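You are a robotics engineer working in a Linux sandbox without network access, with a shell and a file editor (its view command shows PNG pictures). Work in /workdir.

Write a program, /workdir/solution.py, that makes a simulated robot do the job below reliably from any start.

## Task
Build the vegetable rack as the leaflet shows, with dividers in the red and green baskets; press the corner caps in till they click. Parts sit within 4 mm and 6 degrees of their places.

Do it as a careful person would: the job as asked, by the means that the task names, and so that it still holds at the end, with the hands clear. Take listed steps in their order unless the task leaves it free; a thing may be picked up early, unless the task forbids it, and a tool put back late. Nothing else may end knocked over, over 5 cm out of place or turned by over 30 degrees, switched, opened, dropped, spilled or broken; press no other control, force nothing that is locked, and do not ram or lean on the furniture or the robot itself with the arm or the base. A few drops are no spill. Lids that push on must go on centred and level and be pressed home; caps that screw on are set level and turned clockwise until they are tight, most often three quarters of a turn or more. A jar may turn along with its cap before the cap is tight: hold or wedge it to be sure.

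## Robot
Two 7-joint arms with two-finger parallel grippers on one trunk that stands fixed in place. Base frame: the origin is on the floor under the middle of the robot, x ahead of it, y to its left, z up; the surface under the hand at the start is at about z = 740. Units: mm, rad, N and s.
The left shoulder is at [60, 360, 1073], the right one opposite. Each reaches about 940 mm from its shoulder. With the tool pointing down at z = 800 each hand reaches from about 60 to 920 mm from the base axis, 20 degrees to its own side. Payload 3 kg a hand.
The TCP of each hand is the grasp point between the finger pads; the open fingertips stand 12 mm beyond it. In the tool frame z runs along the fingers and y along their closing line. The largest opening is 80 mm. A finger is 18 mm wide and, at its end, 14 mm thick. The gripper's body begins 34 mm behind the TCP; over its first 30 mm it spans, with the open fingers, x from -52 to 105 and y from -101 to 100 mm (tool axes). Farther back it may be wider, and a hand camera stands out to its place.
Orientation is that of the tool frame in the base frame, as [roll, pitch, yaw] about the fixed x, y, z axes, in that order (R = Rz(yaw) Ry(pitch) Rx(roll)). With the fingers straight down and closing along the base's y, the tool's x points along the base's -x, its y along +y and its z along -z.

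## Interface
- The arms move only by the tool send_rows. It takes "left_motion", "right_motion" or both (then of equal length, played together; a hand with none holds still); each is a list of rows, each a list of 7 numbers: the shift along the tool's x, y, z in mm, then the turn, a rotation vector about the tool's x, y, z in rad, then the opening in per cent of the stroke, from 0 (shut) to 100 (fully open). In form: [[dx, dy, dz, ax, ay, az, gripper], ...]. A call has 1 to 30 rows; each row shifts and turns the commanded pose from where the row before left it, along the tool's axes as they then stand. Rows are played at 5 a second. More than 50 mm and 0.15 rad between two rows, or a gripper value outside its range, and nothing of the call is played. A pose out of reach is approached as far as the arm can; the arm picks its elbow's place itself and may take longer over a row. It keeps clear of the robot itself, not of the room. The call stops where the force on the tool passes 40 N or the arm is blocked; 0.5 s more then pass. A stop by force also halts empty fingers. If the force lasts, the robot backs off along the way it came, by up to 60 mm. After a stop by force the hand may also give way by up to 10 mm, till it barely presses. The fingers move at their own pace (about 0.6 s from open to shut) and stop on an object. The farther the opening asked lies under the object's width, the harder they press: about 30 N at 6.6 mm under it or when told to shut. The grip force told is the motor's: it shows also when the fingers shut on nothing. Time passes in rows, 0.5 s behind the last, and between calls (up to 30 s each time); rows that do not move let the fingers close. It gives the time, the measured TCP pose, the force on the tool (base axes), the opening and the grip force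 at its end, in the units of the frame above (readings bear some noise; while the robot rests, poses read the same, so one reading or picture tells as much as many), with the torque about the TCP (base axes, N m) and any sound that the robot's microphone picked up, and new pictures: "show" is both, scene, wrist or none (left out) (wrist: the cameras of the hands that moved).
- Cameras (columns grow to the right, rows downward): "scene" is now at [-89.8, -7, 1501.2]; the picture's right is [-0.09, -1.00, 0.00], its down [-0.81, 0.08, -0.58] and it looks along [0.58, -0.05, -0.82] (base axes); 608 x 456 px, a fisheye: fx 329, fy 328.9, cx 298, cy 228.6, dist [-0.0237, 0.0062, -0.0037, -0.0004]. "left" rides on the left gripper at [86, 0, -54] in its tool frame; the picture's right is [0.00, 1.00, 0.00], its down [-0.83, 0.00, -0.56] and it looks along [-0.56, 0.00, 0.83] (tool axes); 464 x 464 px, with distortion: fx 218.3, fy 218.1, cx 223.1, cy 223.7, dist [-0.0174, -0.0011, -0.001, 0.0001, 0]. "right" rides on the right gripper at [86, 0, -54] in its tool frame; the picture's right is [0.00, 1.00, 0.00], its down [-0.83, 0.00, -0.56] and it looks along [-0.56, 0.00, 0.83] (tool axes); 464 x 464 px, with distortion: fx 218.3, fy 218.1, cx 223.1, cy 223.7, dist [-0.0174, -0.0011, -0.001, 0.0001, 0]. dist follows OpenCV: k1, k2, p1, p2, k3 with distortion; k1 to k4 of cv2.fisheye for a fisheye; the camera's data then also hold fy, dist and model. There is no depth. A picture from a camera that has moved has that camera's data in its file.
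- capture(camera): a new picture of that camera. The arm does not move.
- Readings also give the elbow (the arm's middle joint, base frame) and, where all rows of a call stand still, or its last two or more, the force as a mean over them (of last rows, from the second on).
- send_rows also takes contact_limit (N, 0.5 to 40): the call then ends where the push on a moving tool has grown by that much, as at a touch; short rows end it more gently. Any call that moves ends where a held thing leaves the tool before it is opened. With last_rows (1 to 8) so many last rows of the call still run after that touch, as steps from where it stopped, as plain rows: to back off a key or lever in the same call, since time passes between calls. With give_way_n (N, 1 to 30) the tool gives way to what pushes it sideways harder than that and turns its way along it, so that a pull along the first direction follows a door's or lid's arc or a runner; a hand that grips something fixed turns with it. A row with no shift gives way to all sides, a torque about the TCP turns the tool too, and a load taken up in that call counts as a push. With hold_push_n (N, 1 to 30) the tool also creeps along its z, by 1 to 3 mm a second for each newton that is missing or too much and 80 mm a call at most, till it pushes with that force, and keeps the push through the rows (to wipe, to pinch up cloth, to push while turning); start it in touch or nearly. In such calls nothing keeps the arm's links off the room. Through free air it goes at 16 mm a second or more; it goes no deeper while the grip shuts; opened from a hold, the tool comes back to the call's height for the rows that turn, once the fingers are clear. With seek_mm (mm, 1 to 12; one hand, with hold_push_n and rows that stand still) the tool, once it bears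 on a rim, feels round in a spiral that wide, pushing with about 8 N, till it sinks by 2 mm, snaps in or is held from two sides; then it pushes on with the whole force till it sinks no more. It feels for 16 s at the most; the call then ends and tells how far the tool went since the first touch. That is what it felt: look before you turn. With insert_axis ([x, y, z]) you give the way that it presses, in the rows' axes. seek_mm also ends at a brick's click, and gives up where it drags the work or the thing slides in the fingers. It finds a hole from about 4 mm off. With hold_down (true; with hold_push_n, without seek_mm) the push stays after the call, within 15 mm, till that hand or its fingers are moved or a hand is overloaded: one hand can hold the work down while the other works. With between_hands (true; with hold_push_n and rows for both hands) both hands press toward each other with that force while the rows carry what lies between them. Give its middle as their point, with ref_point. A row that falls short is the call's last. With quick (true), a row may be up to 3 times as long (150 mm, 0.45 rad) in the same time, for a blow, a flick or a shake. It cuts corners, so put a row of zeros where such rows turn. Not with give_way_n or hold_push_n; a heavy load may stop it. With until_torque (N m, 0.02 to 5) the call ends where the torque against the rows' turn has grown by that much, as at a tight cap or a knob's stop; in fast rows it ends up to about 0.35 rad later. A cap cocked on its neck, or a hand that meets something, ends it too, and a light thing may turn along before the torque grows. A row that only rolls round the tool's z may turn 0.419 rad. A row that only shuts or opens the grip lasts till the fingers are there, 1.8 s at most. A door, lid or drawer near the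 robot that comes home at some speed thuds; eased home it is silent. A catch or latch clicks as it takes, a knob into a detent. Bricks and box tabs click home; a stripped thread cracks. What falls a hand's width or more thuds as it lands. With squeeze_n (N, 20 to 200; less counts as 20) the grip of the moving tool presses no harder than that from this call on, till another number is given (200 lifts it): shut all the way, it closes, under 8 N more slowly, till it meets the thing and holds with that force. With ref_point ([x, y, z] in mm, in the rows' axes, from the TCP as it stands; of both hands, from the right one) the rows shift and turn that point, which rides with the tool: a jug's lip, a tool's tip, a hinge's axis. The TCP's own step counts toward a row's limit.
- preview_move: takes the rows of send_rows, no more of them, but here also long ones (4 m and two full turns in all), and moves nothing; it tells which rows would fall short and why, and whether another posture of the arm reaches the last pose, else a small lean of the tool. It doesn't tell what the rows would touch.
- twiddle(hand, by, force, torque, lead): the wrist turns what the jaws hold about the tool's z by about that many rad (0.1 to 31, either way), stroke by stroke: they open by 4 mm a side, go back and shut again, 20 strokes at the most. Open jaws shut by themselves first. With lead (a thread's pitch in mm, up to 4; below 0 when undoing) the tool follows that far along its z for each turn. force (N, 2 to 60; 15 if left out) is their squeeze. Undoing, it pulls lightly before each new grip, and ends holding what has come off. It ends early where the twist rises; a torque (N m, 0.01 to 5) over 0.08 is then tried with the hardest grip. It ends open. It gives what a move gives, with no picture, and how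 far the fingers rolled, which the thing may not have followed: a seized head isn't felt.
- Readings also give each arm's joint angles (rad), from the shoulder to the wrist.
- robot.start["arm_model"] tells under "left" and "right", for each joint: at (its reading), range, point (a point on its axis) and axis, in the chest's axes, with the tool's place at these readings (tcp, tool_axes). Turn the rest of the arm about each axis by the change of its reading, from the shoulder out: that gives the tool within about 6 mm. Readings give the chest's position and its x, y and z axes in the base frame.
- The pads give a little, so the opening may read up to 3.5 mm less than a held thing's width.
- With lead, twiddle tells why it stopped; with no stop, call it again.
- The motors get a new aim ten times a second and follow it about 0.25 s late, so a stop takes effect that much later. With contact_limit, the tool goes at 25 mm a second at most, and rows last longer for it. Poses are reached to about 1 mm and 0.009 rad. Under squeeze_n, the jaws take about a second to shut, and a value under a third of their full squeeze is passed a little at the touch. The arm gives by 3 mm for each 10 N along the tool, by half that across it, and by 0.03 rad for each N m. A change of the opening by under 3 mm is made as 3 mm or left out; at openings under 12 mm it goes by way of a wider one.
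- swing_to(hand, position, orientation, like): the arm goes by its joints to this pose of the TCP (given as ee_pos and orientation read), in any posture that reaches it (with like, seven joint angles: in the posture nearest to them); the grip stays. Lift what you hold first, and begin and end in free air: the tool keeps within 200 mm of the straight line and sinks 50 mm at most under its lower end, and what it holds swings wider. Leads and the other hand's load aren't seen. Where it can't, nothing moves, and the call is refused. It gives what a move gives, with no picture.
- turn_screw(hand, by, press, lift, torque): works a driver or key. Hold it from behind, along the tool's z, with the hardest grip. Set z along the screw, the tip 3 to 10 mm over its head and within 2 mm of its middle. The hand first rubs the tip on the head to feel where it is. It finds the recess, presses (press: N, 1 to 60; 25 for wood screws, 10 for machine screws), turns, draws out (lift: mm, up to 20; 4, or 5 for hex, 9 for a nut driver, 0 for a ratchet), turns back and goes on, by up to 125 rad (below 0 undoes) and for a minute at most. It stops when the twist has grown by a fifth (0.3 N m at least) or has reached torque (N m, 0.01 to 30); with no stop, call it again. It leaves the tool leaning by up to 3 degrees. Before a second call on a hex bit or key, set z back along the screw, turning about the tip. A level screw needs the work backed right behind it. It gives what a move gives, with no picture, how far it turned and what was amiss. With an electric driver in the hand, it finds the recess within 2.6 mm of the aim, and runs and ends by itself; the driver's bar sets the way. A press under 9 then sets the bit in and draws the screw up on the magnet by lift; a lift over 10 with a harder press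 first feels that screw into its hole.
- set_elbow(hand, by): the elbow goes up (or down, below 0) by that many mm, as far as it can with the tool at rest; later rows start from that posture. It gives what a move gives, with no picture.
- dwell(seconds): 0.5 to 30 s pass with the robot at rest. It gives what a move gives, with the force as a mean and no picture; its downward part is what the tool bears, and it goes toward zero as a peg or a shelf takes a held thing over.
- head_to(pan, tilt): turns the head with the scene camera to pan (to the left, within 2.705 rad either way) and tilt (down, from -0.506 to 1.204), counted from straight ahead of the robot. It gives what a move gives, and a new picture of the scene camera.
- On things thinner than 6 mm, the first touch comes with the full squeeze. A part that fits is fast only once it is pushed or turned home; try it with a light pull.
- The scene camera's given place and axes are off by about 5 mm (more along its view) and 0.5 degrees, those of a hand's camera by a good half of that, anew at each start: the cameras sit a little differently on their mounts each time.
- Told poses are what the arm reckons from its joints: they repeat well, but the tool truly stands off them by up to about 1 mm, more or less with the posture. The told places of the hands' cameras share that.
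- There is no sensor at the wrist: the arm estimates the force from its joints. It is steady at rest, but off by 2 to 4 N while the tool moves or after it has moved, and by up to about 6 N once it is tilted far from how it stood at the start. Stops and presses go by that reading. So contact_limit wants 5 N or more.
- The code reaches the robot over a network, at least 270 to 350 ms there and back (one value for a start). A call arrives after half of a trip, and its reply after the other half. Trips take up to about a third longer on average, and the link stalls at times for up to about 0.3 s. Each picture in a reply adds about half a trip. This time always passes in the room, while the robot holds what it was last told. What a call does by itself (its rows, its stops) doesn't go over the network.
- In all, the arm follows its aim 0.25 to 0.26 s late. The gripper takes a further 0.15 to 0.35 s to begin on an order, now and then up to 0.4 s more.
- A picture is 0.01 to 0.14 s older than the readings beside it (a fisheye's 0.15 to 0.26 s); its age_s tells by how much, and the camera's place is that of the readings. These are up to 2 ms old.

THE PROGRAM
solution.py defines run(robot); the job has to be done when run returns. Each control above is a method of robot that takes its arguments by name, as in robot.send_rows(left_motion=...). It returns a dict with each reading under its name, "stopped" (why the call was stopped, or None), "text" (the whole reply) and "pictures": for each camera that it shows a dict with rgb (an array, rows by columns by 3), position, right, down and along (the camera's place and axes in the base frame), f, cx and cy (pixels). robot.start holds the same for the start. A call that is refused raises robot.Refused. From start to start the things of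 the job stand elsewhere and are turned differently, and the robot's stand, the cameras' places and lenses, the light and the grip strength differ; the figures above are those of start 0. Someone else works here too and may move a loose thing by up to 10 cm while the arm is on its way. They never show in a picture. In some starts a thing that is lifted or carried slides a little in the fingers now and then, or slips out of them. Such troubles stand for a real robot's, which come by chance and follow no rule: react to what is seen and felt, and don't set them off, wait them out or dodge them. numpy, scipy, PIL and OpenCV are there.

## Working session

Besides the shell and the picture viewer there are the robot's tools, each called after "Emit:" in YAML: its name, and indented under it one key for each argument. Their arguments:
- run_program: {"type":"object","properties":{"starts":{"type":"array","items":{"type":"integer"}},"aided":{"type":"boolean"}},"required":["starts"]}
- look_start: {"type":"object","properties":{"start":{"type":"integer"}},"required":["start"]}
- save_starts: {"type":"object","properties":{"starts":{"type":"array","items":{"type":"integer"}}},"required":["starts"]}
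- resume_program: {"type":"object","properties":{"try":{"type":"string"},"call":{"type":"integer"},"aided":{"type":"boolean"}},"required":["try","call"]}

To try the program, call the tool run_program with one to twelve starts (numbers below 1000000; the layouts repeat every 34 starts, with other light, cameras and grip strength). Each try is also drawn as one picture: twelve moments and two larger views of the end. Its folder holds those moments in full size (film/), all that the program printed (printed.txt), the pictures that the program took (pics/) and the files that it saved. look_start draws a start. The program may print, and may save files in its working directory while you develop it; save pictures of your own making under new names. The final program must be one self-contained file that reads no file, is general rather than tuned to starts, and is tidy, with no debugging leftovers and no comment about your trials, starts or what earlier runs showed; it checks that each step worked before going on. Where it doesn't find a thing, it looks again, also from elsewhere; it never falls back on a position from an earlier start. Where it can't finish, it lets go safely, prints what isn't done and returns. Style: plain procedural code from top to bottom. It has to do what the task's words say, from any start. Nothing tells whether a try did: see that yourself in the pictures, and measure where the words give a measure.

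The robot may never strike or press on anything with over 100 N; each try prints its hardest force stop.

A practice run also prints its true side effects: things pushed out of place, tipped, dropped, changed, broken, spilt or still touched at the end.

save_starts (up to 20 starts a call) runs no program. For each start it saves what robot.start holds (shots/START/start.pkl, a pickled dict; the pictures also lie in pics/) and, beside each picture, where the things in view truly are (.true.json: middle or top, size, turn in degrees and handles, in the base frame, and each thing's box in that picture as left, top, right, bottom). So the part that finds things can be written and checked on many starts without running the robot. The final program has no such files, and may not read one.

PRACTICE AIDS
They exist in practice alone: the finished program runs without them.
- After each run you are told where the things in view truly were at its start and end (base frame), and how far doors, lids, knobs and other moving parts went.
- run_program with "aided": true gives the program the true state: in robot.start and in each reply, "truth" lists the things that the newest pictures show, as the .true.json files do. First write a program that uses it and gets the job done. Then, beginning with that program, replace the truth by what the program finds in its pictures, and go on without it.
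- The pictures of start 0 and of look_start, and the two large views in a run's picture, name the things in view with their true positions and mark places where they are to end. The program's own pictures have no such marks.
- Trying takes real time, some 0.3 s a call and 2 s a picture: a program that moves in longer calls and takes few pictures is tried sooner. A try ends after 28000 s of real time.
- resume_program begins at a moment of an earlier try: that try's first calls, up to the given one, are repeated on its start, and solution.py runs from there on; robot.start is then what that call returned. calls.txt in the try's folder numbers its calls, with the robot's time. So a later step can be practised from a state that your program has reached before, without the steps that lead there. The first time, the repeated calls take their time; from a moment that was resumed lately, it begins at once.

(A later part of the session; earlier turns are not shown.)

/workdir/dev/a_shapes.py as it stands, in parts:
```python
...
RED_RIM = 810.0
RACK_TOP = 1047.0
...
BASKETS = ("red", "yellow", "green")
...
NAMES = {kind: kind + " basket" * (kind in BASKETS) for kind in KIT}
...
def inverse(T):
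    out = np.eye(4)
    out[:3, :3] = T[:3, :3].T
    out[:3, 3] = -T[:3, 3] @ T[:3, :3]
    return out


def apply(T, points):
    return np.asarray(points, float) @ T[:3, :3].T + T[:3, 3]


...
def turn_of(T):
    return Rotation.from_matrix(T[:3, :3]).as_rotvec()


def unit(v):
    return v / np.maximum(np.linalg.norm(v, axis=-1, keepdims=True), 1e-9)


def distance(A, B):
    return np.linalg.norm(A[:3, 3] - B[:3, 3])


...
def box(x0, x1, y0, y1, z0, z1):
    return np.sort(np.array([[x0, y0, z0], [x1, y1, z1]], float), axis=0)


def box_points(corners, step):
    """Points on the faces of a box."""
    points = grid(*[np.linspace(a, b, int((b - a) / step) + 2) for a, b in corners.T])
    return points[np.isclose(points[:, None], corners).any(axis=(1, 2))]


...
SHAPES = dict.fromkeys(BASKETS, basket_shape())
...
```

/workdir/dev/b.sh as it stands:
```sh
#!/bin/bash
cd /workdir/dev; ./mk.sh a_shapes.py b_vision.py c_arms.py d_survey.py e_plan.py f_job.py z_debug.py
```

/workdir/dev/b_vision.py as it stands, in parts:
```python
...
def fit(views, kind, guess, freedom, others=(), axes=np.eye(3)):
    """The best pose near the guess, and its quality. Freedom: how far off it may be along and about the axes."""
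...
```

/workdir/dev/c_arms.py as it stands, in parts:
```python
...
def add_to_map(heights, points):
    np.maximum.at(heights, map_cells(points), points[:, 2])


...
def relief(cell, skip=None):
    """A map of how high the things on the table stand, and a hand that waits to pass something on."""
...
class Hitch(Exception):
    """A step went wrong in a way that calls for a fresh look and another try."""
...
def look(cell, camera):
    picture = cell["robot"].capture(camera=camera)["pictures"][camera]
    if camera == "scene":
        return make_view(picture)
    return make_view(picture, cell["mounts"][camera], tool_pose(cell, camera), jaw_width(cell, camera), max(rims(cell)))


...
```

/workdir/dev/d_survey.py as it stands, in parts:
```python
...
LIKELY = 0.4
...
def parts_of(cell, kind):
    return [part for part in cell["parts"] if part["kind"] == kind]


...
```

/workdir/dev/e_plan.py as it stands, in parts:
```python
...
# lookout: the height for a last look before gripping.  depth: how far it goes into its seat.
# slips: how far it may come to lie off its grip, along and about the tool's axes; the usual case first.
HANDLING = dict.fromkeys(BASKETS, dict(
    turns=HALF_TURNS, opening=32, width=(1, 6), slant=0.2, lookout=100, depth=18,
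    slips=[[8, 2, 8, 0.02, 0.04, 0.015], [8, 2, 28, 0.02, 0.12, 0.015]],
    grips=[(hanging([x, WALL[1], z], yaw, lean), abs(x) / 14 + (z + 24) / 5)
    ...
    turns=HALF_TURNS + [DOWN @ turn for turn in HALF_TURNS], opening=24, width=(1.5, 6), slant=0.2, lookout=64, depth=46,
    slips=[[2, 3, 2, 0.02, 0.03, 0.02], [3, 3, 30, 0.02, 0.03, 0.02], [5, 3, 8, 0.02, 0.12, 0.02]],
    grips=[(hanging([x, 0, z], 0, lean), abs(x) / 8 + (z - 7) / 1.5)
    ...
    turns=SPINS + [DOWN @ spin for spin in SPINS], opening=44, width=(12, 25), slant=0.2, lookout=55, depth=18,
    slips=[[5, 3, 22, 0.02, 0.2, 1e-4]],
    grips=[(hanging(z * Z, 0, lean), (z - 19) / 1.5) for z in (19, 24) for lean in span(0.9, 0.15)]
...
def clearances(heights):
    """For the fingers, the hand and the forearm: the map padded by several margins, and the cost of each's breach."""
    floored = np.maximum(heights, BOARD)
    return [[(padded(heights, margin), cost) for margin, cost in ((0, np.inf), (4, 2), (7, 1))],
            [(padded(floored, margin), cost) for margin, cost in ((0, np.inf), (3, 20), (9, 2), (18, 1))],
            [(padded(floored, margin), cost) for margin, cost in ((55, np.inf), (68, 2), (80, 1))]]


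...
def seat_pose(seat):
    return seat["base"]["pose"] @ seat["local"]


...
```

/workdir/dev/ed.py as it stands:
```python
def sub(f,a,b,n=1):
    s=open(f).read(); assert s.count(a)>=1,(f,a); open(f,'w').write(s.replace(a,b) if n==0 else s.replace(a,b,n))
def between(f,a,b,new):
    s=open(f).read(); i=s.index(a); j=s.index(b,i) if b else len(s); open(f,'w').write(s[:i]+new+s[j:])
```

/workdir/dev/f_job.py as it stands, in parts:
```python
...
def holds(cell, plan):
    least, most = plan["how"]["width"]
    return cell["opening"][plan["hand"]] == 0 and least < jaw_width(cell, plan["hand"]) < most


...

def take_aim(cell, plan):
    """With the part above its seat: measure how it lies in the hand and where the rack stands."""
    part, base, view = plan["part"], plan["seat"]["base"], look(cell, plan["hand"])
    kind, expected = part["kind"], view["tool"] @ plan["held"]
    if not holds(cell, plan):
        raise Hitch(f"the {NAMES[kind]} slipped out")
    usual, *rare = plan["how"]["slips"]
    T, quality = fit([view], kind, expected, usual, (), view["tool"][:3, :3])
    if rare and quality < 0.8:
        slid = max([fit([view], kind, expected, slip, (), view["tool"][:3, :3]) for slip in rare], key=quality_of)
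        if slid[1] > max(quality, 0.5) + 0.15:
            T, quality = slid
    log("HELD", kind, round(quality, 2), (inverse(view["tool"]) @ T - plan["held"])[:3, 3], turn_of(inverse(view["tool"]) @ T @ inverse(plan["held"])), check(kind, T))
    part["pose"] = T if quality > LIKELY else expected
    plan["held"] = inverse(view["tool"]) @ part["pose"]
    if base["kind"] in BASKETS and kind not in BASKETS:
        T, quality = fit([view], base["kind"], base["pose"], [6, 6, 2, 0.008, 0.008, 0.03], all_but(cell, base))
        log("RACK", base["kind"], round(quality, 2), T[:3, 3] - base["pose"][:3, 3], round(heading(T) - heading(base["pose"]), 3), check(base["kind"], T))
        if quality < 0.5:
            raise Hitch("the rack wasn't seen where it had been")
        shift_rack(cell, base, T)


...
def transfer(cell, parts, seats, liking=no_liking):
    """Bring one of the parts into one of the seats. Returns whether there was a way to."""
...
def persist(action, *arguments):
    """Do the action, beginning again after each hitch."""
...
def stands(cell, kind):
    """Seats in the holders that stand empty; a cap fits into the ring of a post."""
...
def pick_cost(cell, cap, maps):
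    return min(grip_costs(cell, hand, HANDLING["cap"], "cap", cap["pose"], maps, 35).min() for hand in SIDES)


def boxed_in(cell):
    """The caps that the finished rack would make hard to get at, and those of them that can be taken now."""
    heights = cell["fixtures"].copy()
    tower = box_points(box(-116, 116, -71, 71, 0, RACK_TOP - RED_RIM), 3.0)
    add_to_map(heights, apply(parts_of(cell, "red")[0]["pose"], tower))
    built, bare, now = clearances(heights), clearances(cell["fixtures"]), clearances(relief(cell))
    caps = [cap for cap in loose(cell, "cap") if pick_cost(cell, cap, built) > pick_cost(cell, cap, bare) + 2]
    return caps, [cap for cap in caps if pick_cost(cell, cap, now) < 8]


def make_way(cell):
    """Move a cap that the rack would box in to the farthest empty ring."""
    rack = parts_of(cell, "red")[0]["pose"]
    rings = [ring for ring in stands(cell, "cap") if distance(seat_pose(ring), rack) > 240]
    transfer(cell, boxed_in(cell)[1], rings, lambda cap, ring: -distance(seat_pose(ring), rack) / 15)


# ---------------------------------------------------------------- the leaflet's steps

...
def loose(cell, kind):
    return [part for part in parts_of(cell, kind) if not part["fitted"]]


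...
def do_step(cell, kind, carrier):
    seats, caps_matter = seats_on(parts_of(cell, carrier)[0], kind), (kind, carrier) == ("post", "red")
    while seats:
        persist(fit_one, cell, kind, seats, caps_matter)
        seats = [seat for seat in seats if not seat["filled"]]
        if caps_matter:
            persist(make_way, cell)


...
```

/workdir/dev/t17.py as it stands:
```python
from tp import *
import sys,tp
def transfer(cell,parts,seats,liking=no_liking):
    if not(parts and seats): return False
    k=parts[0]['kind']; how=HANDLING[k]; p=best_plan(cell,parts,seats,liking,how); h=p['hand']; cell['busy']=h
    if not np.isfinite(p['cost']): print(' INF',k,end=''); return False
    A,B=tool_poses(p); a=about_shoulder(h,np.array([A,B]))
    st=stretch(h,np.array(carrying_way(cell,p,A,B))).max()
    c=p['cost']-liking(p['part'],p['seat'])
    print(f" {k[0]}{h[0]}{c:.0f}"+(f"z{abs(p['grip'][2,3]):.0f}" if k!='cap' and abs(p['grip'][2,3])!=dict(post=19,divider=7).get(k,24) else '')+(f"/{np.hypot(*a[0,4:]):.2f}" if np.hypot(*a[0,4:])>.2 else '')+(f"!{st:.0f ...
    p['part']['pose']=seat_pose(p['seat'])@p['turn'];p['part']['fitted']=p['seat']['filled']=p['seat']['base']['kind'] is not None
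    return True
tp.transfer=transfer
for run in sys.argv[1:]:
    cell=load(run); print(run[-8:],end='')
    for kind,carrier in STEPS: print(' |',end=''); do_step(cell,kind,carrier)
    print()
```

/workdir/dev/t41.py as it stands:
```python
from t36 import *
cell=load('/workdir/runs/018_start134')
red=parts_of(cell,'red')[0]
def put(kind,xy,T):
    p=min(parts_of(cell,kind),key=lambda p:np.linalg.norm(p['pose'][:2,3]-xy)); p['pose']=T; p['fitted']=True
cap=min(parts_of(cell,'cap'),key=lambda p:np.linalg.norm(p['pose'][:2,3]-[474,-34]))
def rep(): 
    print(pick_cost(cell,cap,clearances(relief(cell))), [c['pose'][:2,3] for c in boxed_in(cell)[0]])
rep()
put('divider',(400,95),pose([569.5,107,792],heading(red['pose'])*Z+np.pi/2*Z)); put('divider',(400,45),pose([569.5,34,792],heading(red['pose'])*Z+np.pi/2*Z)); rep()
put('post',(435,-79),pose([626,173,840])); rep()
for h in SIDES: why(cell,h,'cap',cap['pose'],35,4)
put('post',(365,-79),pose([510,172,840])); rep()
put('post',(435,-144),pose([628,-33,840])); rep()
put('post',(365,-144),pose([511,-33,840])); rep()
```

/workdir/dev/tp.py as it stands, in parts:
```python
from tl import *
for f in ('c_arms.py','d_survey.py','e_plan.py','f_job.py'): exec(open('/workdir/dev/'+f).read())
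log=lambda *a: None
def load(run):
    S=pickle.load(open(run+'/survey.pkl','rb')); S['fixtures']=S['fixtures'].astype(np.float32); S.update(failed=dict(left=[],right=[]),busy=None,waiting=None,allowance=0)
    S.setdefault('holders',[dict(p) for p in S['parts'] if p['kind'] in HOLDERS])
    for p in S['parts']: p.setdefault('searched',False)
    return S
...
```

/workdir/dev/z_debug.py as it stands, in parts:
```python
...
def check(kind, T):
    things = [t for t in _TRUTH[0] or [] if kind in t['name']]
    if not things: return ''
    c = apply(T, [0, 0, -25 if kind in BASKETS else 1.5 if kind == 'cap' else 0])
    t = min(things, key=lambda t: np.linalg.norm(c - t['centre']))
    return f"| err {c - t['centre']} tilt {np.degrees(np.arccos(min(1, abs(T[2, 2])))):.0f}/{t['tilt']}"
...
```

```bash
cd /workdir/dev; python3 - <<'E'
from ed import *
between('f_job.py','def take_aim','    if base["kind"] in BASKETS and kind','''def take_aim(cell, plan):
    """With the part above its seat: measure how it lies in the hand and where the rack stands."""
    part, base, view = plan["part"], plan["seat"]["base"], look(cell, plan["hand"])
    kind, expected, closing = part["kind"], view["tool"] @ plan["held"], view["tool"][:3, 1]
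    if not holds(cell, plan):
        raise Hitch(f"the {NAMES[kind]} slipped out")
    level = unit(np.cross(Z, closing))
    axes, part["pose"], bar = np.column_stack([level, closing, np.cross(level, closing)]), expected, LIKELY
    for slip in plan["how"]["slips"]:
        T, quality = fit([view], kind, expected, slip, (), axes)
        if quality > bar:
            part["pose"] = T
        bar = max(bar, 0.65, quality + 0.15)
        if bar > 0.95:
            break
    log("HELD", kind, round(max(bar - .15, 0), 2), (inverse(view["tool"]) @ part["pose"] - plan["held"])[:3, 3], turn_of(inverse(view["tool"]) @ part["pose"] @ inverse(plan["held"])), check(kind, part["pose"]))
    plan["held"] = inverse(view["tool"]) @ part["pose"]
''')
sub('e_plan.py',"# slips: how far it may come to lie off its grip, along and about the tool's axes; the usual case first.",
"# slips: how far it may come to lie off its grip, along and about the level line between the jaws,\n# their closing line and the way down; the likeliest case first.")
sub('e_plan.py','slips=[[8, 2, 8, 0.02, 0.04, 0.015], [8, 2, 28, 0.02, 0.12, 0.015]]','slips=[[5, 2, 8, 0.02, 0.04, 0.015], [5, 2, 32, 0.02, 0.12, 0.015]]')
sub('e_plan.py','[3, 3, 30, 0.02, 0.03, 0.02]','[3, 3, 35, 0.02, 0.03, 0.02]')
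sub('e_plan.py','slips=[[5, 3, 22, 0.02, 0.2, 1e-4]]','slips=[[2.4, 2, 2.4, 0.02, 0.04, 1e-4], [4, 2, 30, 0.02, 0.1, 1e-4], [5, 3, 8, 0.02, 0.2, 1e-4]]')
between('f_job.py','def boxed_in','def make_way','''def boxed_in(cell):
    """The caps that the finished rack would make hard to get at, and those of them that can be taken now."""
    red, heights, maps = parts_of(cell, "red")[0]["pose"], cell["fixtures"].copy(), [clearances(relief(cell))]
    for top in (RED_RIM, RACK_TOP):
        add_to_map(heights, apply(red, box_points(box(-115, 115, -70, 70, 0, top - RED_RIM), 3.0)))
        maps.append(clearances(heights))
    caps, free = [], []
    for cap in loose(cell, "cap"):
        now, at_best, at_last = (pick_cost(cell, cap, margins) for margins in maps)
        if at_last > at_best + 2:
            caps.append(cap)
            free += [cap] * bool(now < max(8, at_best + 2))
    return caps, free


''')
E
python3 t41.py | grep -v "^left\|^right"; timeout 560 python3 t17.py ../runs/018_start134 $(ls -d ../runs/01[2-5]_start{2,12,14,48,49,50,52,54,65,20,36} 2>/dev/null)
```

```text
inf [array([473.76, -34.09])]
inf [array([473.76, -34.09])]
26.578289731966024 [array([473.76, -34.09])]
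26.578289731966024 [array([473.76, -34.09])]
26.578289731966024 [array([473.76, -34.09])]
inf [array([473.76, -34.09])]
start134 | dl4 dl5 | pl6z19 pl6z19 pr6 pr5 | yl4 | pl4 pl5 pl6 pl7 | gr5 | dl5 dl6 | cl5 cl5 cr6 INF cap INF capTraceback (most recent call last):
  File "/workdir/dev/t17.py", line 16, in <module>
    for kind,carrier in STEPS: print(' |',end=''); do_step(cell,kind,carrier)
                                                   ~~~~~~~^^^^^^^^^^^^^^^^^^^
  File "<string>", line 362, in do_step
  File "<string>", line 191, in persist
  File "<string>", line 356, in fit_one
tp.Failure: no grip gets a cap to its place
```

```bash
cd /workdir/dev; python3 - <<'E'
from ed import *
sub('f_job.py','''    for top in (RED_RIM, RACK_TOP):
        add_to_map(heights, apply(red, box_points(box(-115, 115, -70, 70, 0, top - RED_RIM), 3.0)))
''','''    for cloud in (SHAPES["red"]["cloud"], box_points(box(-116, 116, -71, 71, 0, RACK_TOP - RED_RIM), 3.0)):
        add_to_map(heights, apply(red, cloud))
''')
E
cat >> t41.py <<'E'
cell=load('/workdir/runs/018_start134'); cap=min(parts_of(cell,'cap'),key=lambda p:np.linalg.norm(p['pose'][:2,3]-[474,-34]))
h=cell['fixtures'].copy(); add_to_map(h,apply(red['pose'],SHAPES['red']['cloud'])); print(pick_cost(cell,cap,clearances(h)))
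E
python3 t41.py | tail -1; timeout 560 python3 t17.py ../runs/018_start134 $(ls -d ../runs/01[2-5]_start{2,12,14,48,49,50,52,54,65,20,36} 2>/dev/null)
```

```text
4.55933631726408
start134 | dl4 dl5 | pl6z19 pl6z19 pr6 pr5 | yl4 | pl4 pl5 pl6 pl7 | gr5 | dl5 dl6 | cl5 cl5 cr6 INF cap INF capTraceback (most recent call last):
  File "/workdir/dev/t17.py", line 16, in <module>
    for kind,carrier in STEPS: print(' |',end=''); do_step(cell,kind,carrier)
                                                   ~~~~~~~^^^^^^^^^^^^^^^^^^^
  File "<string>", line 362, in do_step
  File "<string>", line 191, in persist
  File "<string>", line 356, in fit_one
tp.Failure: no grip gets a cap to its place
```

```bash
cd /workdir/dev; python3 - <<'E'
from ed import *
between('f_job.py','def boxed_in',"# ---------------------------------------------------------------- the leaflet's steps",'''def boxed_in(cell, limit=8):
    """The caps that the finished rack would make hard to get at, and those of them that are easier to take now."""
    heights = cell["fixtures"].copy()
    tower = box_points(box(-116, 116, -71, 71, 0, RACK_TOP - RED_RIM), 3.0)
    add_to_map(heights, apply(parts_of(cell, "red")[0]["pose"], tower))
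    maps, caps, free = [clearances(h) for h in (cell["fixtures"], relief(cell), heights)], [], []
    for cap in loose(cell, "cap"):
        at_best, now, at_last = (pick_cost(cell, cap, margins) for margins in maps)
        if at_last > at_best + 2:
            caps.append(cap)
            if now < min(limit, at_last):
                free.append(cap)
    return caps, free


def make_way(cell, last_chance):
    """Move a cap that the rack would box in to the farthest empty ring."""
    rack, caps = parts_of(cell, "red")[0]["pose"], boxed_in(cell, 40 if last_chance else 8)[1]
    rings = [ring for ring in stands(cell, "cap") if distance(seat_pose(ring), rack) > 240]
    transfer(cell, caps, rings, lambda cap, ring: -distance(seat_pose(ring), rack) / 15)


''')
sub('f_job.py','persist(make_way, cell)','persist(make_way, cell, len(seats) < 2)')
E
ls -d ../runs/01[2-8]* | wc -l; timeout 560 python3 t17.py ../runs/018_start134 $(ls -d ../runs/01[2-5]_start{2,12,14,48,49,50,52,54,65,20,36} 2>/dev/null)
```

```text
45
start134 | dl4 dl5 | pl6z19 pl6z19 pr6 cr31 pr5 | yl4 | pl4 pl5 pl6 pl7 | gr5 | dl5 dl6 | cl5 cl5 cr5 cr5
_start36 | dr5 dr5 | pr6 pl5 cl10 pr5 pr5 | yl4 | pl5 pl5 pr6 pr7 | gr4 | dr5 dr6 | cr5 cl5 cl5 cl7
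_start48 | dl5 dl5 | pl5 cl12 pl5 pr5 pr5 | yl4 | pl5 pl6 pr6 pr6 | gr4 | dr5 dl6 | cl5 cr5 cr7 cr8
_start49 | dr4 dr5 | pr4 pr5 pl5 pl5 | yl3 | pl5 pr5 pr5 pl6 | gr5 | dr4 dr6 | cr5 cr5 cl5 INF cap INF capTraceback (most recent call last):
  File "/workdir/dev/t17.py", line 16, in <module>
    for kind,carrier in STEPS: print(' |',end=''); do_step(cell,kind,carrier)
                                                   ~~~~~~~^^^^^^^^^^^^^^^^^^^
  File "<string>", line 362, in do_step
  File "<string>", line 191, in persist
  File "<string>", line 356, in fit_one
tp.Failure: no grip gets a cap to its place
```

```bash
cd /workdir/dev; ls -d ../runs/01[2-8]* | xargs -n1 basename | tr '\n' ' '; cat > t45.py <<'E'
from t36 import *
cell=load(sys.argv[1]); red=parts_of(cell,'red')[0]; print(red['pose'][:3,3])
heights = cell["fixtures"].copy()
tower = box_points(box(-116, 116, -71, 71, 0, RACK_TOP - RED_RIM), 3.0)
add_to_map(heights, apply(red["pose"], tower))
maps=[clearances(h) for h in (cell["fixtures"], relief(cell), heights)]
for c in parts_of(cell,'cap'): print(c['pose'][:3,3],c['pose'][2,2].round(2),[round(pick_cost(cell,c,m),1) for m in maps])
E
python3 t45.py ../runs/012_start49; grep -n "PLAN cap" ../runs/012_start49/log.txt | cut -c1-200
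```

```text
012_start36 012_start37 012_start46 012_start48 012_start49 012_start50 012_start51 012_start52 012_start54 012_start59 012_start64 012_start65 013_start48 014_start37 014_start48 014_start49 014_start50 014_start51 014_start52 014_start54 014_start64 015_start69 015_start72 015_start73 015_start75 016_start77 016_start81 016_start87 016_start89 017_start111 017_start90 017_start91 017_start92 017_start94 017_start95 017_start96 017_start97 018_start108 018_start110 018_start112 018_start113 018_start124 018_start126 018_start134 018_start135 [670.06 -30.7  810.  ]
[ 461.77 -387.45  763.92] 1.0 [np.float64(0.0), np.float64(1.0), np.float64(0.0)]
[422.23 154.56 763.9 ] 1.0 [np.float64(0.3), np.float64(3.9), np.float64(0.3)]
[ 456.87 -300.07  764.26] 1.0 [np.float64(0.0), np.float64(2.8), np.float64(0.0)]
[770.43 118.51 752.4 ] -0.0 [np.float64(inf), np.float64(inf), np.float64(inf)]
318:PLAN cap right 2.1 [ 461.77 -387.45  763.92] [ 728.28 -134.2  1030.  ] [-0.33 -0.    0.   -0.46  0.   -0.  ]
338:PLAN cap right 2.3 [ 456.87 -300.07  764.26] [ 612.7  -133.87 1030.  ] [-0.37  0.    0.   -1.7   0.    0.  ]
358:PLAN cap left 3.1 [422.23 154.56 763.9 ] [ 729.65   71.36 1030.  ] [-0.53 -0.    0.   -0.38 -0.   -0.  ]
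379:PLAN cap left inf [770.43 118.51 752.4 ] [ 612.71   72.68 1030.  ] [ 1.23 -0.07  0.02 -0.57 -0.81 -1.26]
```

```bash
cd /workdir/dev; (timeout 570 python3 t17.py ../runs/014_start{37,48,49,50,51,52,54,64} > o1.txt 2>&1 & timeout 570 python3 t17.py ../runs/012_start{46,59,65} ../runs/015_start{69,72,73,75}  > o2.txt 2>&1; wait); cat o1.txt o2.txt; ./b.sh
```

```text
_start37 | dl7!701 dr10 | pr4 pl4 pl8/0.45 pr10/0.45 | yl5 | pl5 pr6 pl10/0.45 pr11/0.60 | gr12!710 | dl11/0.37 dr14z12/0.38!707 | cr5 cl6 cl10/0.45!700 cr14/0.60
_start48 | dl5 dl5 | pl5 cl12 pl5 pr5 pr5 | yl4 | pl5 pl6 pr6 pr6 | gr4 | dr5 dl6 | cl5 cr5 cr7 cr8
_start49 | dr4 dr5 | pr4 cl14 pl4 pl5 pr5 | yl4 | pl5 pr5 pr5 pl6 | gr5 | dr4 dr6 | cr4 cr5 cl5 cr10/0.30
_start50 | dl5 dl6 | pl4 pl5 pr5 pr5 | yl4 | pl5 pr6 pr6 pr7 | gr4 | dr5 dl7 | cl5 cr7/0.30 cr7 cl28
_start51 | dr5 dr6 | pr4 pr5 pl5 pl5 | yl4 | pl5 pr6 pl7 pl7 | gr5 | dr5 dr6 | cr5 cl5 cr6 cr7
_start52 | dr5 dr6 | pr4 pr5 pl5 pl5 | yl4 | pl5 pr6 pl7 pl7 | gr5 | dr5 dr6 | cl6 cl7 cl7/0.30 cr7/0.30
_start54 | dl5 dl5 | pl6 cl12 pl4 pr5 pr5 | yl4 | pl5 pl6 pr6 pr6 | gr4 | dr5 dl6 | cl5 cl7/0.30 cl7 cr13/0.48
_start64 | dr5 dr5 | pr4 pr5 pl5 pl5 | yl4 | pl5 pr6 pr6 pl6 | gr4 | dr5 dr6 | cr5 cr5 cl6 cl7/0.30
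_start46 | dr4 dr5 | pr6 pr4 cr15 pl5 pl5 | yl3 | pl5 pr5 pr5 pr7 | gr4 | dr4 dr6 | cr4 cr5 cr5 cl6
_start59 | dr5 dr5 | pr4 pr5 pl5 pl5 | yl4 | pl5 pr6 pr6 pl6 | gr5 | dr5 dr6 | cr5 cr5 cl6 cr13/0.48
_start65 | dl5 dl5 | pl6 cl14 pl4 pl5 pl6 | yl4 | pr6 pr6 pr7 pr7 | gr4 | dl5 dl6 | cl6 cl7 cl7 cl8
_start69 | dl5 dl5 | pl4 pl5 pr5 pr5 | yl4 | pl5 pl5 pr6 pr6 | gr4 | dr5 dl6 | cl5 cl5 cl6 cr6
_start72 | dl5 dl5 | pl4 pl5 pl5z19 pr6 | yl4 | pl6 pl6/0.30 pl7 pl8/0.30 | gr5 | dl5 dl6 | cr5 cr6 cr7 cl9/0.30
_start73 | dl5 dl5 | pl4 pl5 pl5z19 pr6 | yl6 | pl6 pl6/0.30 pl7 pl8/0.30 | gr5 | dl5 dl6 | cl4 cr6 cr7 cl8
_start75 | dr4 dr5 | pr4 pr5 pl5 pl5 | yl4 | pl5 pr5 pr5 pl6 | gr5 | dr4 dr6 | cr5 cr5 cl6 cl5
built
```

Emit:
run_program:
  starts: [168,116,117,122,114,133,118,139]
  aided: true

```text
start 168: the program ran to its end; ended at 516 s after 184 calls; force stops 0; side effects: vrack post6 on the floor; picture: runs/019_start168/film.png
truly, at the start (base frame, mm): yellow rack basket middle [570.0, 345.0, 777.0], turned -90.0 degrees; green rack basket middle [632.0, -219.0, 777.0], turned 153.0 degrees; rack post middle [435.0, 220.0, 800.0], turned -90.0 degrees; rack post middle [435.0, 285.0, 800.0], turned -90.0 degrees; rack post middle [365.0, 220.0, 800.0], turned -90.0 degrees; rack post middle [365.0, 285.0, 800.0], turned -90.0 degrees; rack post middle [435.0, -80.0, 800.0], turned -90.0 degrees; rack post middle [435.0, -145.0, 800.0], turned -90.0 degrees; rack post middle [365.0, -80.0, 800.0], turned -90.0 degrees; rack post middle [365.0, -145.0, 800.0], turned -90.0 degrees; basket divider middle [400.0, 145.0, 780.0], turned -90.0 degrees; basket divider middle [400.0, 95.0, 780.0], turned -90.0 degrees; basket divider middle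 [400.0, 45.0, 780.0], turned -90.0 degrees; basket divider middle [400.0, -5.0, 780.0], turned -90.0 degrees; corner cap middle [395.0, 415.0, 765.0], turned 105.0 degrees; corner cap middle [447.0, 391.0, 765.0], turned -14.0 degrees
truly, at the end (base frame, mm): yellow rack basket middle [570.0, 345.0, 777.0], turned -90.0 degrees; green rack basket middle [632.0, -219.0, 777.0], turned 153.0 degrees; rack post middle [435.0, 220.0, 800.0], turned -90.0 degrees; rack post middle [435.0, 285.0, 800.0], turned -90.0 degrees; rack post middle [365.0, 220.0, 800.0], turned -90.0 degrees; rack post middle [365.0, 285.0, 800.0], turned -90.0 degrees; rack post middle [402.0, -115.0, 763.0], turned 105.0 degrees; rack post middle [628.0, 173.0, 840.0], turned -60.0 degrees; rack post middle [365.0, -145.0, 800.0], turned -90.0 degrees; basket divider middle [400.0, 145.0, 780.0], turned -90.0 degrees; basket divider middle [570.0, 106.0, 792.0], turned -90.0 degrees; basket divider middle [571.0, 34.0, 792.0], turned -90.0 degrees; basket divider middle [400.0, -5.0, 780.0], turned -90.0 degrees; corner cap middle [395.0, 415.0, 765.0], turned 105.0 degrees; corner cap middle [447.0, 391.0, 765.0], turned -14.0 degrees; corner cap middle [474.0, -35.0, 765.0], turned 172.0 degrees
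Trying again, as the left arm stopped: stopped in row 4 (left hand): the held thing left the tool; the commanded pose is now the measured one.
Trying again, as the post wasn't seen where it had been.
Stopped, as a post can't be found. Not done: posts on the red basket, yellow basket on the red basket, posts on the yellow basket, green basket on the yellow basket, dividers on the green basket, caps on the green basket.

start 116: the program ran to its end; ended at 782 s after 313 calls; force stops 0; side effects: none; picture: runs/019_start116/film.png
truly, at the start (base frame, mm): yellow rack basket middle [595.0, 357.0, 777.0], turned -83.0 degrees; green rack basket middle [607.0, -312.0, 777.0], turned 58.0 degrees; rack post middle [435.0, 170.0, 800.0], turned -90.0 degrees; rack post middle [435.0, 235.0, 800.0], turned -90.0 degrees; rack post middle [365.0, 170.0, 800.0], turned -90.0 degrees; rack post middle [365.0, 235.0, 800.0], turned -90.0 degrees; rack post middle [435.0, -130.0, 800.0], turned -90.0 degrees; rack post middle [435.0, -195.0, 800.0], turned -90.0 degrees; rack post middle [365.0, -130.0, 800.0], turned -90.0 degrees; rack post middle [365.0, -195.0, 800.0], turned -90.0 degrees; basket divider middle [400.0, 95.0, 780.0], turned -90.0 degrees; basket divider middle [400.0, 45.0, 780.0], turned -90.0 degrees; basket divider middle [400.0, -5.0, 780.0], turned -90.0 degrees; basket divider middle [400.0, -55.0, 780.0], turned -90.0 degrees; corner cap middle [340.0, 275.0, 765.0], turned 174.0 degrees; corner cap middle [305.0, 322.0, 753.0], turned -130.0 degrees
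truly, at the end (base frame, mm): yellow rack basket middle [572.0, 20.0, 895.0], turned -90.0 degrees; green rack basket middle [572.0, 20.0, 1005.0], turned 90.0 degrees; rack post middle [629.0, 123.0, 840.0], turned -90.0 degrees; rack post middle [514.0, 123.0, 950.0], turned -90.0 degrees; rack post middle [630.0, 123.0, 950.0], turned -76.0 degrees; rack post middle [513.0, 123.0, 840.0], turned -75.0 degrees; rack post middle [513.0, -83.0, 840.0], turned -90.0 degrees; rack post middle [514.0, -83.0, 950.0], turned -89.0 degrees; basket divider middle [573.0, 57.0, 1012.0], turned -90.0 degrees; basket divider middle [571.0, 56.0, 792.0], turned -90.0 degrees; basket divider middle [572.0, -16.0, 792.0], turned -90.0 degrees; basket divider middle [572.0, -16.0, 1012.0], turned -90.0 degrees; corner cap middle [630.0, 123.0, 1032.0], turned 146.0 degrees; corner cap middle [630.0, -83.0, 1032.0], turned -175.0 degrees; corner cap middle [514.0, 123.0, 1032.0], turned 46.0 degrees; corner cap middle [514.0, -83.0, 1032.0], turned 56.0 degrees
Trying again, as the cap wasn't seen where it had been.
The rack is built; 4 clicks were heard.

start 117: the program ran to its end; ended at 761 s after 302 calls; force stops 0; side effects: none; picture: runs/019_start117/film.png
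truly, at the start (base frame, mm): yellow rack basket middle [670.0, 245.0, 777.0], turned -90.0 degrees; green rack basket middle [718.0, -282.0, 777.0], turned -164.0 degrees; rack post middle [535.0, 120.0, 800.0], turned -90.0 degrees; rack post middle [535.0, 185.0, 800.0], turned -90.0 degrees; rack post middle [465.0, 120.0, 800.0], turned -90.0 degrees; rack post middle [465.0, 185.0, 800.0], turned -90.0 degrees; rack post middle [535.0, -180.0, 800.0], turned -90.0 degrees; rack post middle [535.0, -245.0, 800.0], turned -90.0 degrees; rack post middle [465.0, -180.0, 800.0], turned -90.0 degrees; rack post middle [465.0, -245.0, 800.0], turned -90.0 degrees; basket divider middle [500.0, 45.0, 780.0], turned -90.0 degrees; basket divider middle [500.0, -5.0, 780.0], turned -90.0 degrees; basket divider middle [500.0, -55.0, 780.0], turned -90.0 degrees; basket divider middle [500.0, -105.0, 780.0], turned -90.0 degrees; corner cap middle [422.0, 155.0, 765.0], turned 116.0 degrees; corner cap middle [770.0, 121.0, 753.0], turned 68.0 degrees
truly, at the end (base frame, mm): yellow rack basket middle [671.0, -30.0, 895.0], turned -89.0 degrees; green rack basket middle [672.0, -29.0, 1005.0], turned -89.0 degrees; rack post middle [612.0, 73.0, 840.0], turned -90.0 degrees; rack post middle [728.0, 74.0, 840.0], turned -89.0 degrees; rack post middle [612.0, 73.0, 950.0], turned -75.0 degrees; rack post middle [728.0, 74.0, 950.0], turned -89.0 degrees; rack post middle [615.0, -133.0, 950.0], turned -75.0 degrees; rack post middle [614.0, -133.0, 840.0], turned -89.0 degrees; basket divider middle [671.0, 7.0, 1012.0], turned -89.0 degrees; basket divider middle [670.0, 6.0, 792.0], turned -89.0 degrees; basket divider middle [672.0, -65.0, 1012.0], turned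 -89.0 degrees; corner cap middle [613.0, 74.0, 1032.0], turned 56.0 degrees; corner cap middle [615.0, -132.0, 1032.0], turned -156.0 degrees; corner cap middle [731.0, -131.0, 1032.0], turned -141.0 degrees; corner cap middle [729.0, 75.0, 1032.0], turned 125.0 degrees
The rack is built; 4 clicks were heard.

start 122: the program ran to its end; ended at 752 s after 311 calls; force stops 0; side effects: none; picture: runs/019_start122/film.png
truly, at the start (base frame, mm): yellow rack basket middle [554.0, 350.0, 777.0], turned 98.0 degrees; green rack basket middle [611.0, -319.0, 777.0], turned 48.0 degrees; rack post middle [435.0, 170.0, 800.0], turned -90.0 degrees; rack post middle [435.0, 235.0, 800.0], turned -90.0 degrees; rack post middle [365.0, 170.0, 800.0], turned -90.0 degrees; rack post middle [365.0, 235.0, 800.0], turned -90.0 degrees; rack post middle [435.0, -130.0, 800.0], turned -90.0 degrees; rack post middle [435.0, -195.0, 800.0], turned -90.0 degrees; rack post middle [365.0, -130.0, 800.0], turned -90.0 degrees; rack post middle [365.0, -195.0, 800.0], turned -90.0 degrees; basket divider middle [400.0, 95.0, 780.0], turned -90.0 degrees; basket divider middle [400.0, 45.0, 780.0], turned -90.0 degrees; basket divider middle [400.0, -5.0, 780.0], turned -90.0 degrees; basket divider middle [400.0, -55.0, 780.0], turned -90.0 degrees; corner cap middle [334.0, 285.0, 765.0], turned 159.0 degrees; corner cap middle [305.0, 338.0, 751.0], turned -54.0 degrees
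truly, at the end (base frame, mm): yellow rack basket middle [571.0, 20.0, 895.0], turned 90.0 degrees; green rack basket middle [571.0, 20.0, 1005.0], turned 90.0 degrees; rack post middle [513.0, 124.0, 840.0], turned -90.0 degrees; rack post middle [513.0, 124.0, 950.0], turned -90.0 degrees; rack post middle [629.0, 123.0, 950.0], turned -76.0 degrees; rack post middle [629.0, 123.0, 840.0], turned -90.0 degrees; rack post middle [513.0, -82.0, 840.0], turned -90.0 degrees; rack post middle [628.0, -83.0, 840.0], turned -90.0 degrees; rack post middle [512.0, -82.0, 950.0], turned -90.0 degrees; rack post middle [628.0, -83.0, 950.0], turned -90.0 degrees; basket divider middle [571.0, 57.0, 1012.0], turned -90.0 degrees; basket divider middle [572.0, 56.0, 792.0], turned -90.0 degrees; basket divider middle [572.0, -15.0, 1012.0], turned -90.0 degrees; corner cap middle [628.0, -83.0, 1032.0], turned 54.0 degrees; corner cap middle [514.0, 124.0, 1032.0], turned 146.0 degrees; corner cap middle [630.0, 123.0, 1032.0], turned 17.0 degrees
The rack is built; 4 clicks were heard.

start 114: the program ran to its end; ended at 720 s after 311 calls; force stops 0; side effects: none; picture: runs/019_start114/film.png
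truly, at the start (base frame, mm): yellow rack basket middle [670.0, 245.0, 777.0], turned -90.0 degrees; green rack basket middle [666.0, -391.0, 777.0], turned -102.0 degrees; rack post middle [535.0, 120.0, 800.0], turned -90.0 degrees; rack post middle [535.0, 185.0, 800.0], turned -90.0 degrees; rack post middle [465.0, 120.0, 800.0], turned -90.0 degrees; rack post middle [465.0, 185.0, 800.0], turned -90.0 degrees; rack post middle [535.0, -180.0, 800.0], turned -90.0 degrees; rack post middle [535.0, -245.0, 800.0], turned -90.0 degrees; rack post middle [465.0, -180.0, 800.0], turned -90.0 degrees; rack post middle [465.0, -245.0, 800.0], turned -90.0 degrees; basket divider middle [500.0, 45.0, 780.0], turned -90.0 degrees; basket divider middle [500.0, -5.0, 780.0], turned -90.0 degrees; basket divider middle [500.0, -55.0, 780.0], turned -90.0 degrees; basket divider middle [500.0, -105.0, 780.0], turned -90.0 degrees; corner cap middle [405.0, 318.0, 753.0], turned 61.0 degrees; corner cap middle [575.0, 82.0, 765.0], turned 179.0 degrees
truly, at the end (base frame, mm): yellow rack basket middle [670.0, -30.0, 895.0], turned -90.0 degrees; green rack basket middle [671.0, -30.0, 1005.0], turned -90.0 degrees; rack post middle [612.0, 73.0, 840.0], turned -88.0 degrees; rack post middle [728.0, 73.0, 840.0], turned -76.0 degrees; rack post middle [612.0, 72.0, 950.0], turned -104.0 degrees; rack post middle [612.0, -133.0, 950.0], turned -90.0 degrees; rack post middle [728.0, 72.0, 950.0], turned -105.0 degrees; rack post middle [611.0, -133.0, 840.0], turned -89.0 degrees; basket divider middle [672.0, 6.0, 1012.0], turned -90.0 degrees; basket divider middle [670.0, -67.0, 1012.0], turned -90.0 degrees; corner cap middle [729.0, 72.0, 1032.0], turned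 32.0 degrees; corner cap middle [612.0, -133.0, 1032.0], turned -152.0 degrees; corner cap middle [728.0, -134.0, 1032.0], turned 95.0 degrees; corner cap middle [613.0, 73.0, 1032.0], turned 129.0 degrees
Trying again, as the yellow basket wasn't gripped.
The rack is built; 4 clicks were heard.

start 133: the program ran to its end; ended at 713 s after 292 calls; force stops 0; side effects: none; picture: runs/019_start133/film.png
truly, at the start (base frame, mm): yellow rack basket middle [486.0, 432.0, 777.0], turned -18.0 degrees; green rack basket middle [538.0, -224.0, 777.0], turned 77.0 degrees; rack post middle [385.0, 220.0, 800.0], turned -90.0 degrees; rack post middle [385.0, 285.0, 800.0], turned -90.0 degrees; rack post middle [315.0, 220.0, 800.0], turned -90.0 degrees; rack post middle [315.0, 285.0, 800.0], turned -90.0 degrees; rack post middle [385.0, -80.0, 800.0], turned -90.0 degrees; rack post middle [385.0, -145.0, 800.0], turned -90.0 degrees; rack post middle [315.0, -80.0, 800.0], turned -90.0 degrees; rack post middle [315.0, -145.0, 800.0], turned -90.0 degrees; basket divider middle [350.0, 145.0, 780.0], turned -90.0 degrees; basket divider middle [350.0, 95.0, 780.0], turned -90.0 degrees; basket divider middle [350.0, 45.0, 780.0], turned -90.0 degrees; basket divider middle [350.0, -5.0, 780.0], turned -90.0 degrees; corner cap middle [619.0, 244.0, 753.0], turned -96.0 degrees; corner cap middle [250.0, 135.0, 753.0], turned -9.0 degrees
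truly, at the end (base frame, mm): yellow rack basket middle [520.0, 70.0, 895.0], turned -90.0 degrees; green rack basket middle [520.0, 70.0, 1005.0], turned 91.0 degrees; rack post middle [462.0, 172.0, 840.0], turned -89.0 degrees; rack post middle [578.0, 173.0, 840.0], turned -104.0 degrees; rack post middle [461.0, 172.0, 950.0], turned -105.0 degrees; rack post middle [577.0, 173.0, 950.0], turned -121.0 degrees; rack post middle [463.0, -34.0, 950.0], turned -89.0 degrees; rack post middle [463.0, -34.0, 840.0], turned -74.0 degrees; basket divider middle [520.0, 106.0, 1012.0], turned -89.0 degrees; basket divider middle [521.0, 106.0, 792.0], turned -90.0 degrees; basket divider middle [521.0, 33.0, 1012.0], turned -89.0 degrees; corner cap middle [464.0, -34.0, 1032.0], turned -49.0 degrees; corner cap middle [461.0, 172.0, 1032.0], turned -83.0 degrees; corner cap middle [579.0, -32.0, 1032.0], turned -137.0 degrees; corner cap middle [577.0, 174.0, 1032.0], turned 170.0 degrees
The rack is built; 4 clicks were heard.

start 118: the program ran to its end; ended at 754 s after 317 calls; force stops 0; side effects: none; picture: runs/019_start118/film.png
truly, at the start (base frame, mm): yellow rack basket middle [520.0, 295.0, 777.0], turned -90.0 degrees; green rack basket middle [526.0, -306.0, 777.0], turned 88.0 degrees; rack post middle [385.0, 170.0, 800.0], turned -90.0 degrees; rack post middle [385.0, 235.0, 800.0], turned -90.0 degrees; rack post middle [315.0, 170.0, 800.0], turned -90.0 degrees; rack post middle [315.0, 235.0, 800.0], turned -90.0 degrees; rack post middle [385.0, -130.0, 800.0], turned -90.0 degrees; rack post middle [385.0, -195.0, 800.0], turned -90.0 degrees; rack post middle [315.0, -130.0, 800.0], turned -90.0 degrees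; rack post middle [315.0, -195.0, 800.0], turned -90.0 degrees; basket divider middle [350.0, 95.0, 780.0], turned -90.0 degrees; basket divider middle [350.0, 45.0, 780.0], turned -90.0 degrees; basket divider middle [350.0, -5.0, 780.0], turned -90.0 degrees; basket divider middle [350.0, -55.0, 780.0], turned -90.0 degrees; corner cap middle [397.0, 354.0, 765.0], turned 135.0 degrees; corner cap middle [256.0, 321.0, 753.0], turned 21.0 degrees
truly, at the end (base frame, mm): yellow rack basket middle [520.0, 20.0, 895.0], turned -90.0 degrees; green rack basket middle [520.0, 20.0, 1005.0], turned 90.0 degrees; rack post middle [462.0, 123.0, 840.0], turned -90.0 degrees; rack post middle [579.0, 123.0, 840.0], turned -90.0 degrees; rack post middle [462.0, 123.0, 950.0], turned -105.0 degrees; rack post middle [578.0, 123.0, 950.0], turned -119.0 degrees; rack post middle [462.0, -83.0, 840.0], turned -89.0 degrees; rack post middle [462.0, -83.0, 950.0], turned -90.0 degrees; basket divider middle [520.0, 56.0, 1012.0], turned -90.0 degrees; basket divider middle [520.0, 56.0, 792.0], turned -90.0 degrees; basket divider middle [521.0, -16.0, 792.0], turned -90.0 degrees; basket divider middle [521.0, -16.0, 1012.0], turned -90.0 degrees; corner cap middle [463.0, 123.0, 1032.0], turned 45.0 degrees; corner cap middle [579.0, 123.0, 1032.0], turned -54.0 degrees; corner cap middle [578.0, -83.0, 1032.0], turned 145.0 degrees; corner cap middle [462.0, -83.0, 1032.0], turned 177.0 degrees
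The rack is built; 4 clicks were heard.

start 139: the program ran to its end; ended at 794 s after 307 calls; force stops 0; side effects: none; picture: runs/019_start139/film.png
truly, at the start (base frame, mm): yellow rack basket middle [855.0, 355.0, 777.0], turned -85.0 degrees; green rack basket middle [874.0, -264.0, 777.0], turned 136.0 degrees; rack post middle [685.0, 170.0, 800.0], turned -90.0 degrees; rack post middle [685.0, 235.0, 800.0], turned -90.0 degrees; rack post middle [615.0, 170.0, 800.0], turned -90.0 degrees; rack post middle [615.0, 235.0, 800.0], turned -90.0 degrees; rack post middle [685.0, -130.0, 800.0], turned -90.0 degrees; rack post middle [685.0, -195.0, 800.0], turned -90.0 degrees; rack post middle [615.0, -130.0, 800.0], turned -90.0 degrees; rack post middle [615.0, -195.0, 800.0], turned -90.0 degrees; basket divider middle [650.0, 95.0, 780.0], turned -90.0 degrees; basket divider middle [650.0, 45.0, 780.0], turned -90.0 degrees; basket divider middle [650.0, -5.0, 780.0], turned -90.0 degrees; basket divider middle [650.0, -55.0, 780.0], turned -90.0 degrees; corner cap middle [739.0, 398.0, 765.0], turned 149.0 degrees; corner cap middle [640.0, 375.0, 765.0], turned 36.0 degrees
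truly, at the end (base frame, mm): yellow rack basket middle [821.0, 20.0, 895.0], turned -90.0 degrees; green rack basket middle [821.0, 19.0, 1005.0], turned 90.0 degrees; rack post middle [762.0, 123.0, 840.0], turned -90.0 degrees; rack post middle [878.0, 123.0, 840.0], turned -75.0 degrees; rack post middle [762.0, 122.0, 950.0], turned -90.0 degrees; rack post middle [878.0, 123.0, 950.0], turned -105.0 degrees; rack post middle [763.0, -83.0, 840.0], turned -90.0 degrees; rack post middle [763.0, -84.0, 950.0], turned -90.0 degrees; basket divider middle [821.0, 55.0, 1012.0], turned -90.0 degrees; basket divider middle [821.0, 56.0, 792.0], turned -90.0 degrees; basket divider middle [822.0, -17.0, 1012.0], turned -90.0 degrees; corner cap middle [763.0, 122.0, 1032.0], turned -165.0 degrees; corner cap middle [879.0, 122.0, 1032.0], turned 25.0 degrees; corner cap middle [879.0, -84.0, 1032.0], turned 143.0 degrees; corner cap middle [763.0, -84.0, 1032.0], turned -156.0 degrees
Trying again, as the divider wasn't gripped.
The rack is built; 4 clicks were heard.
```

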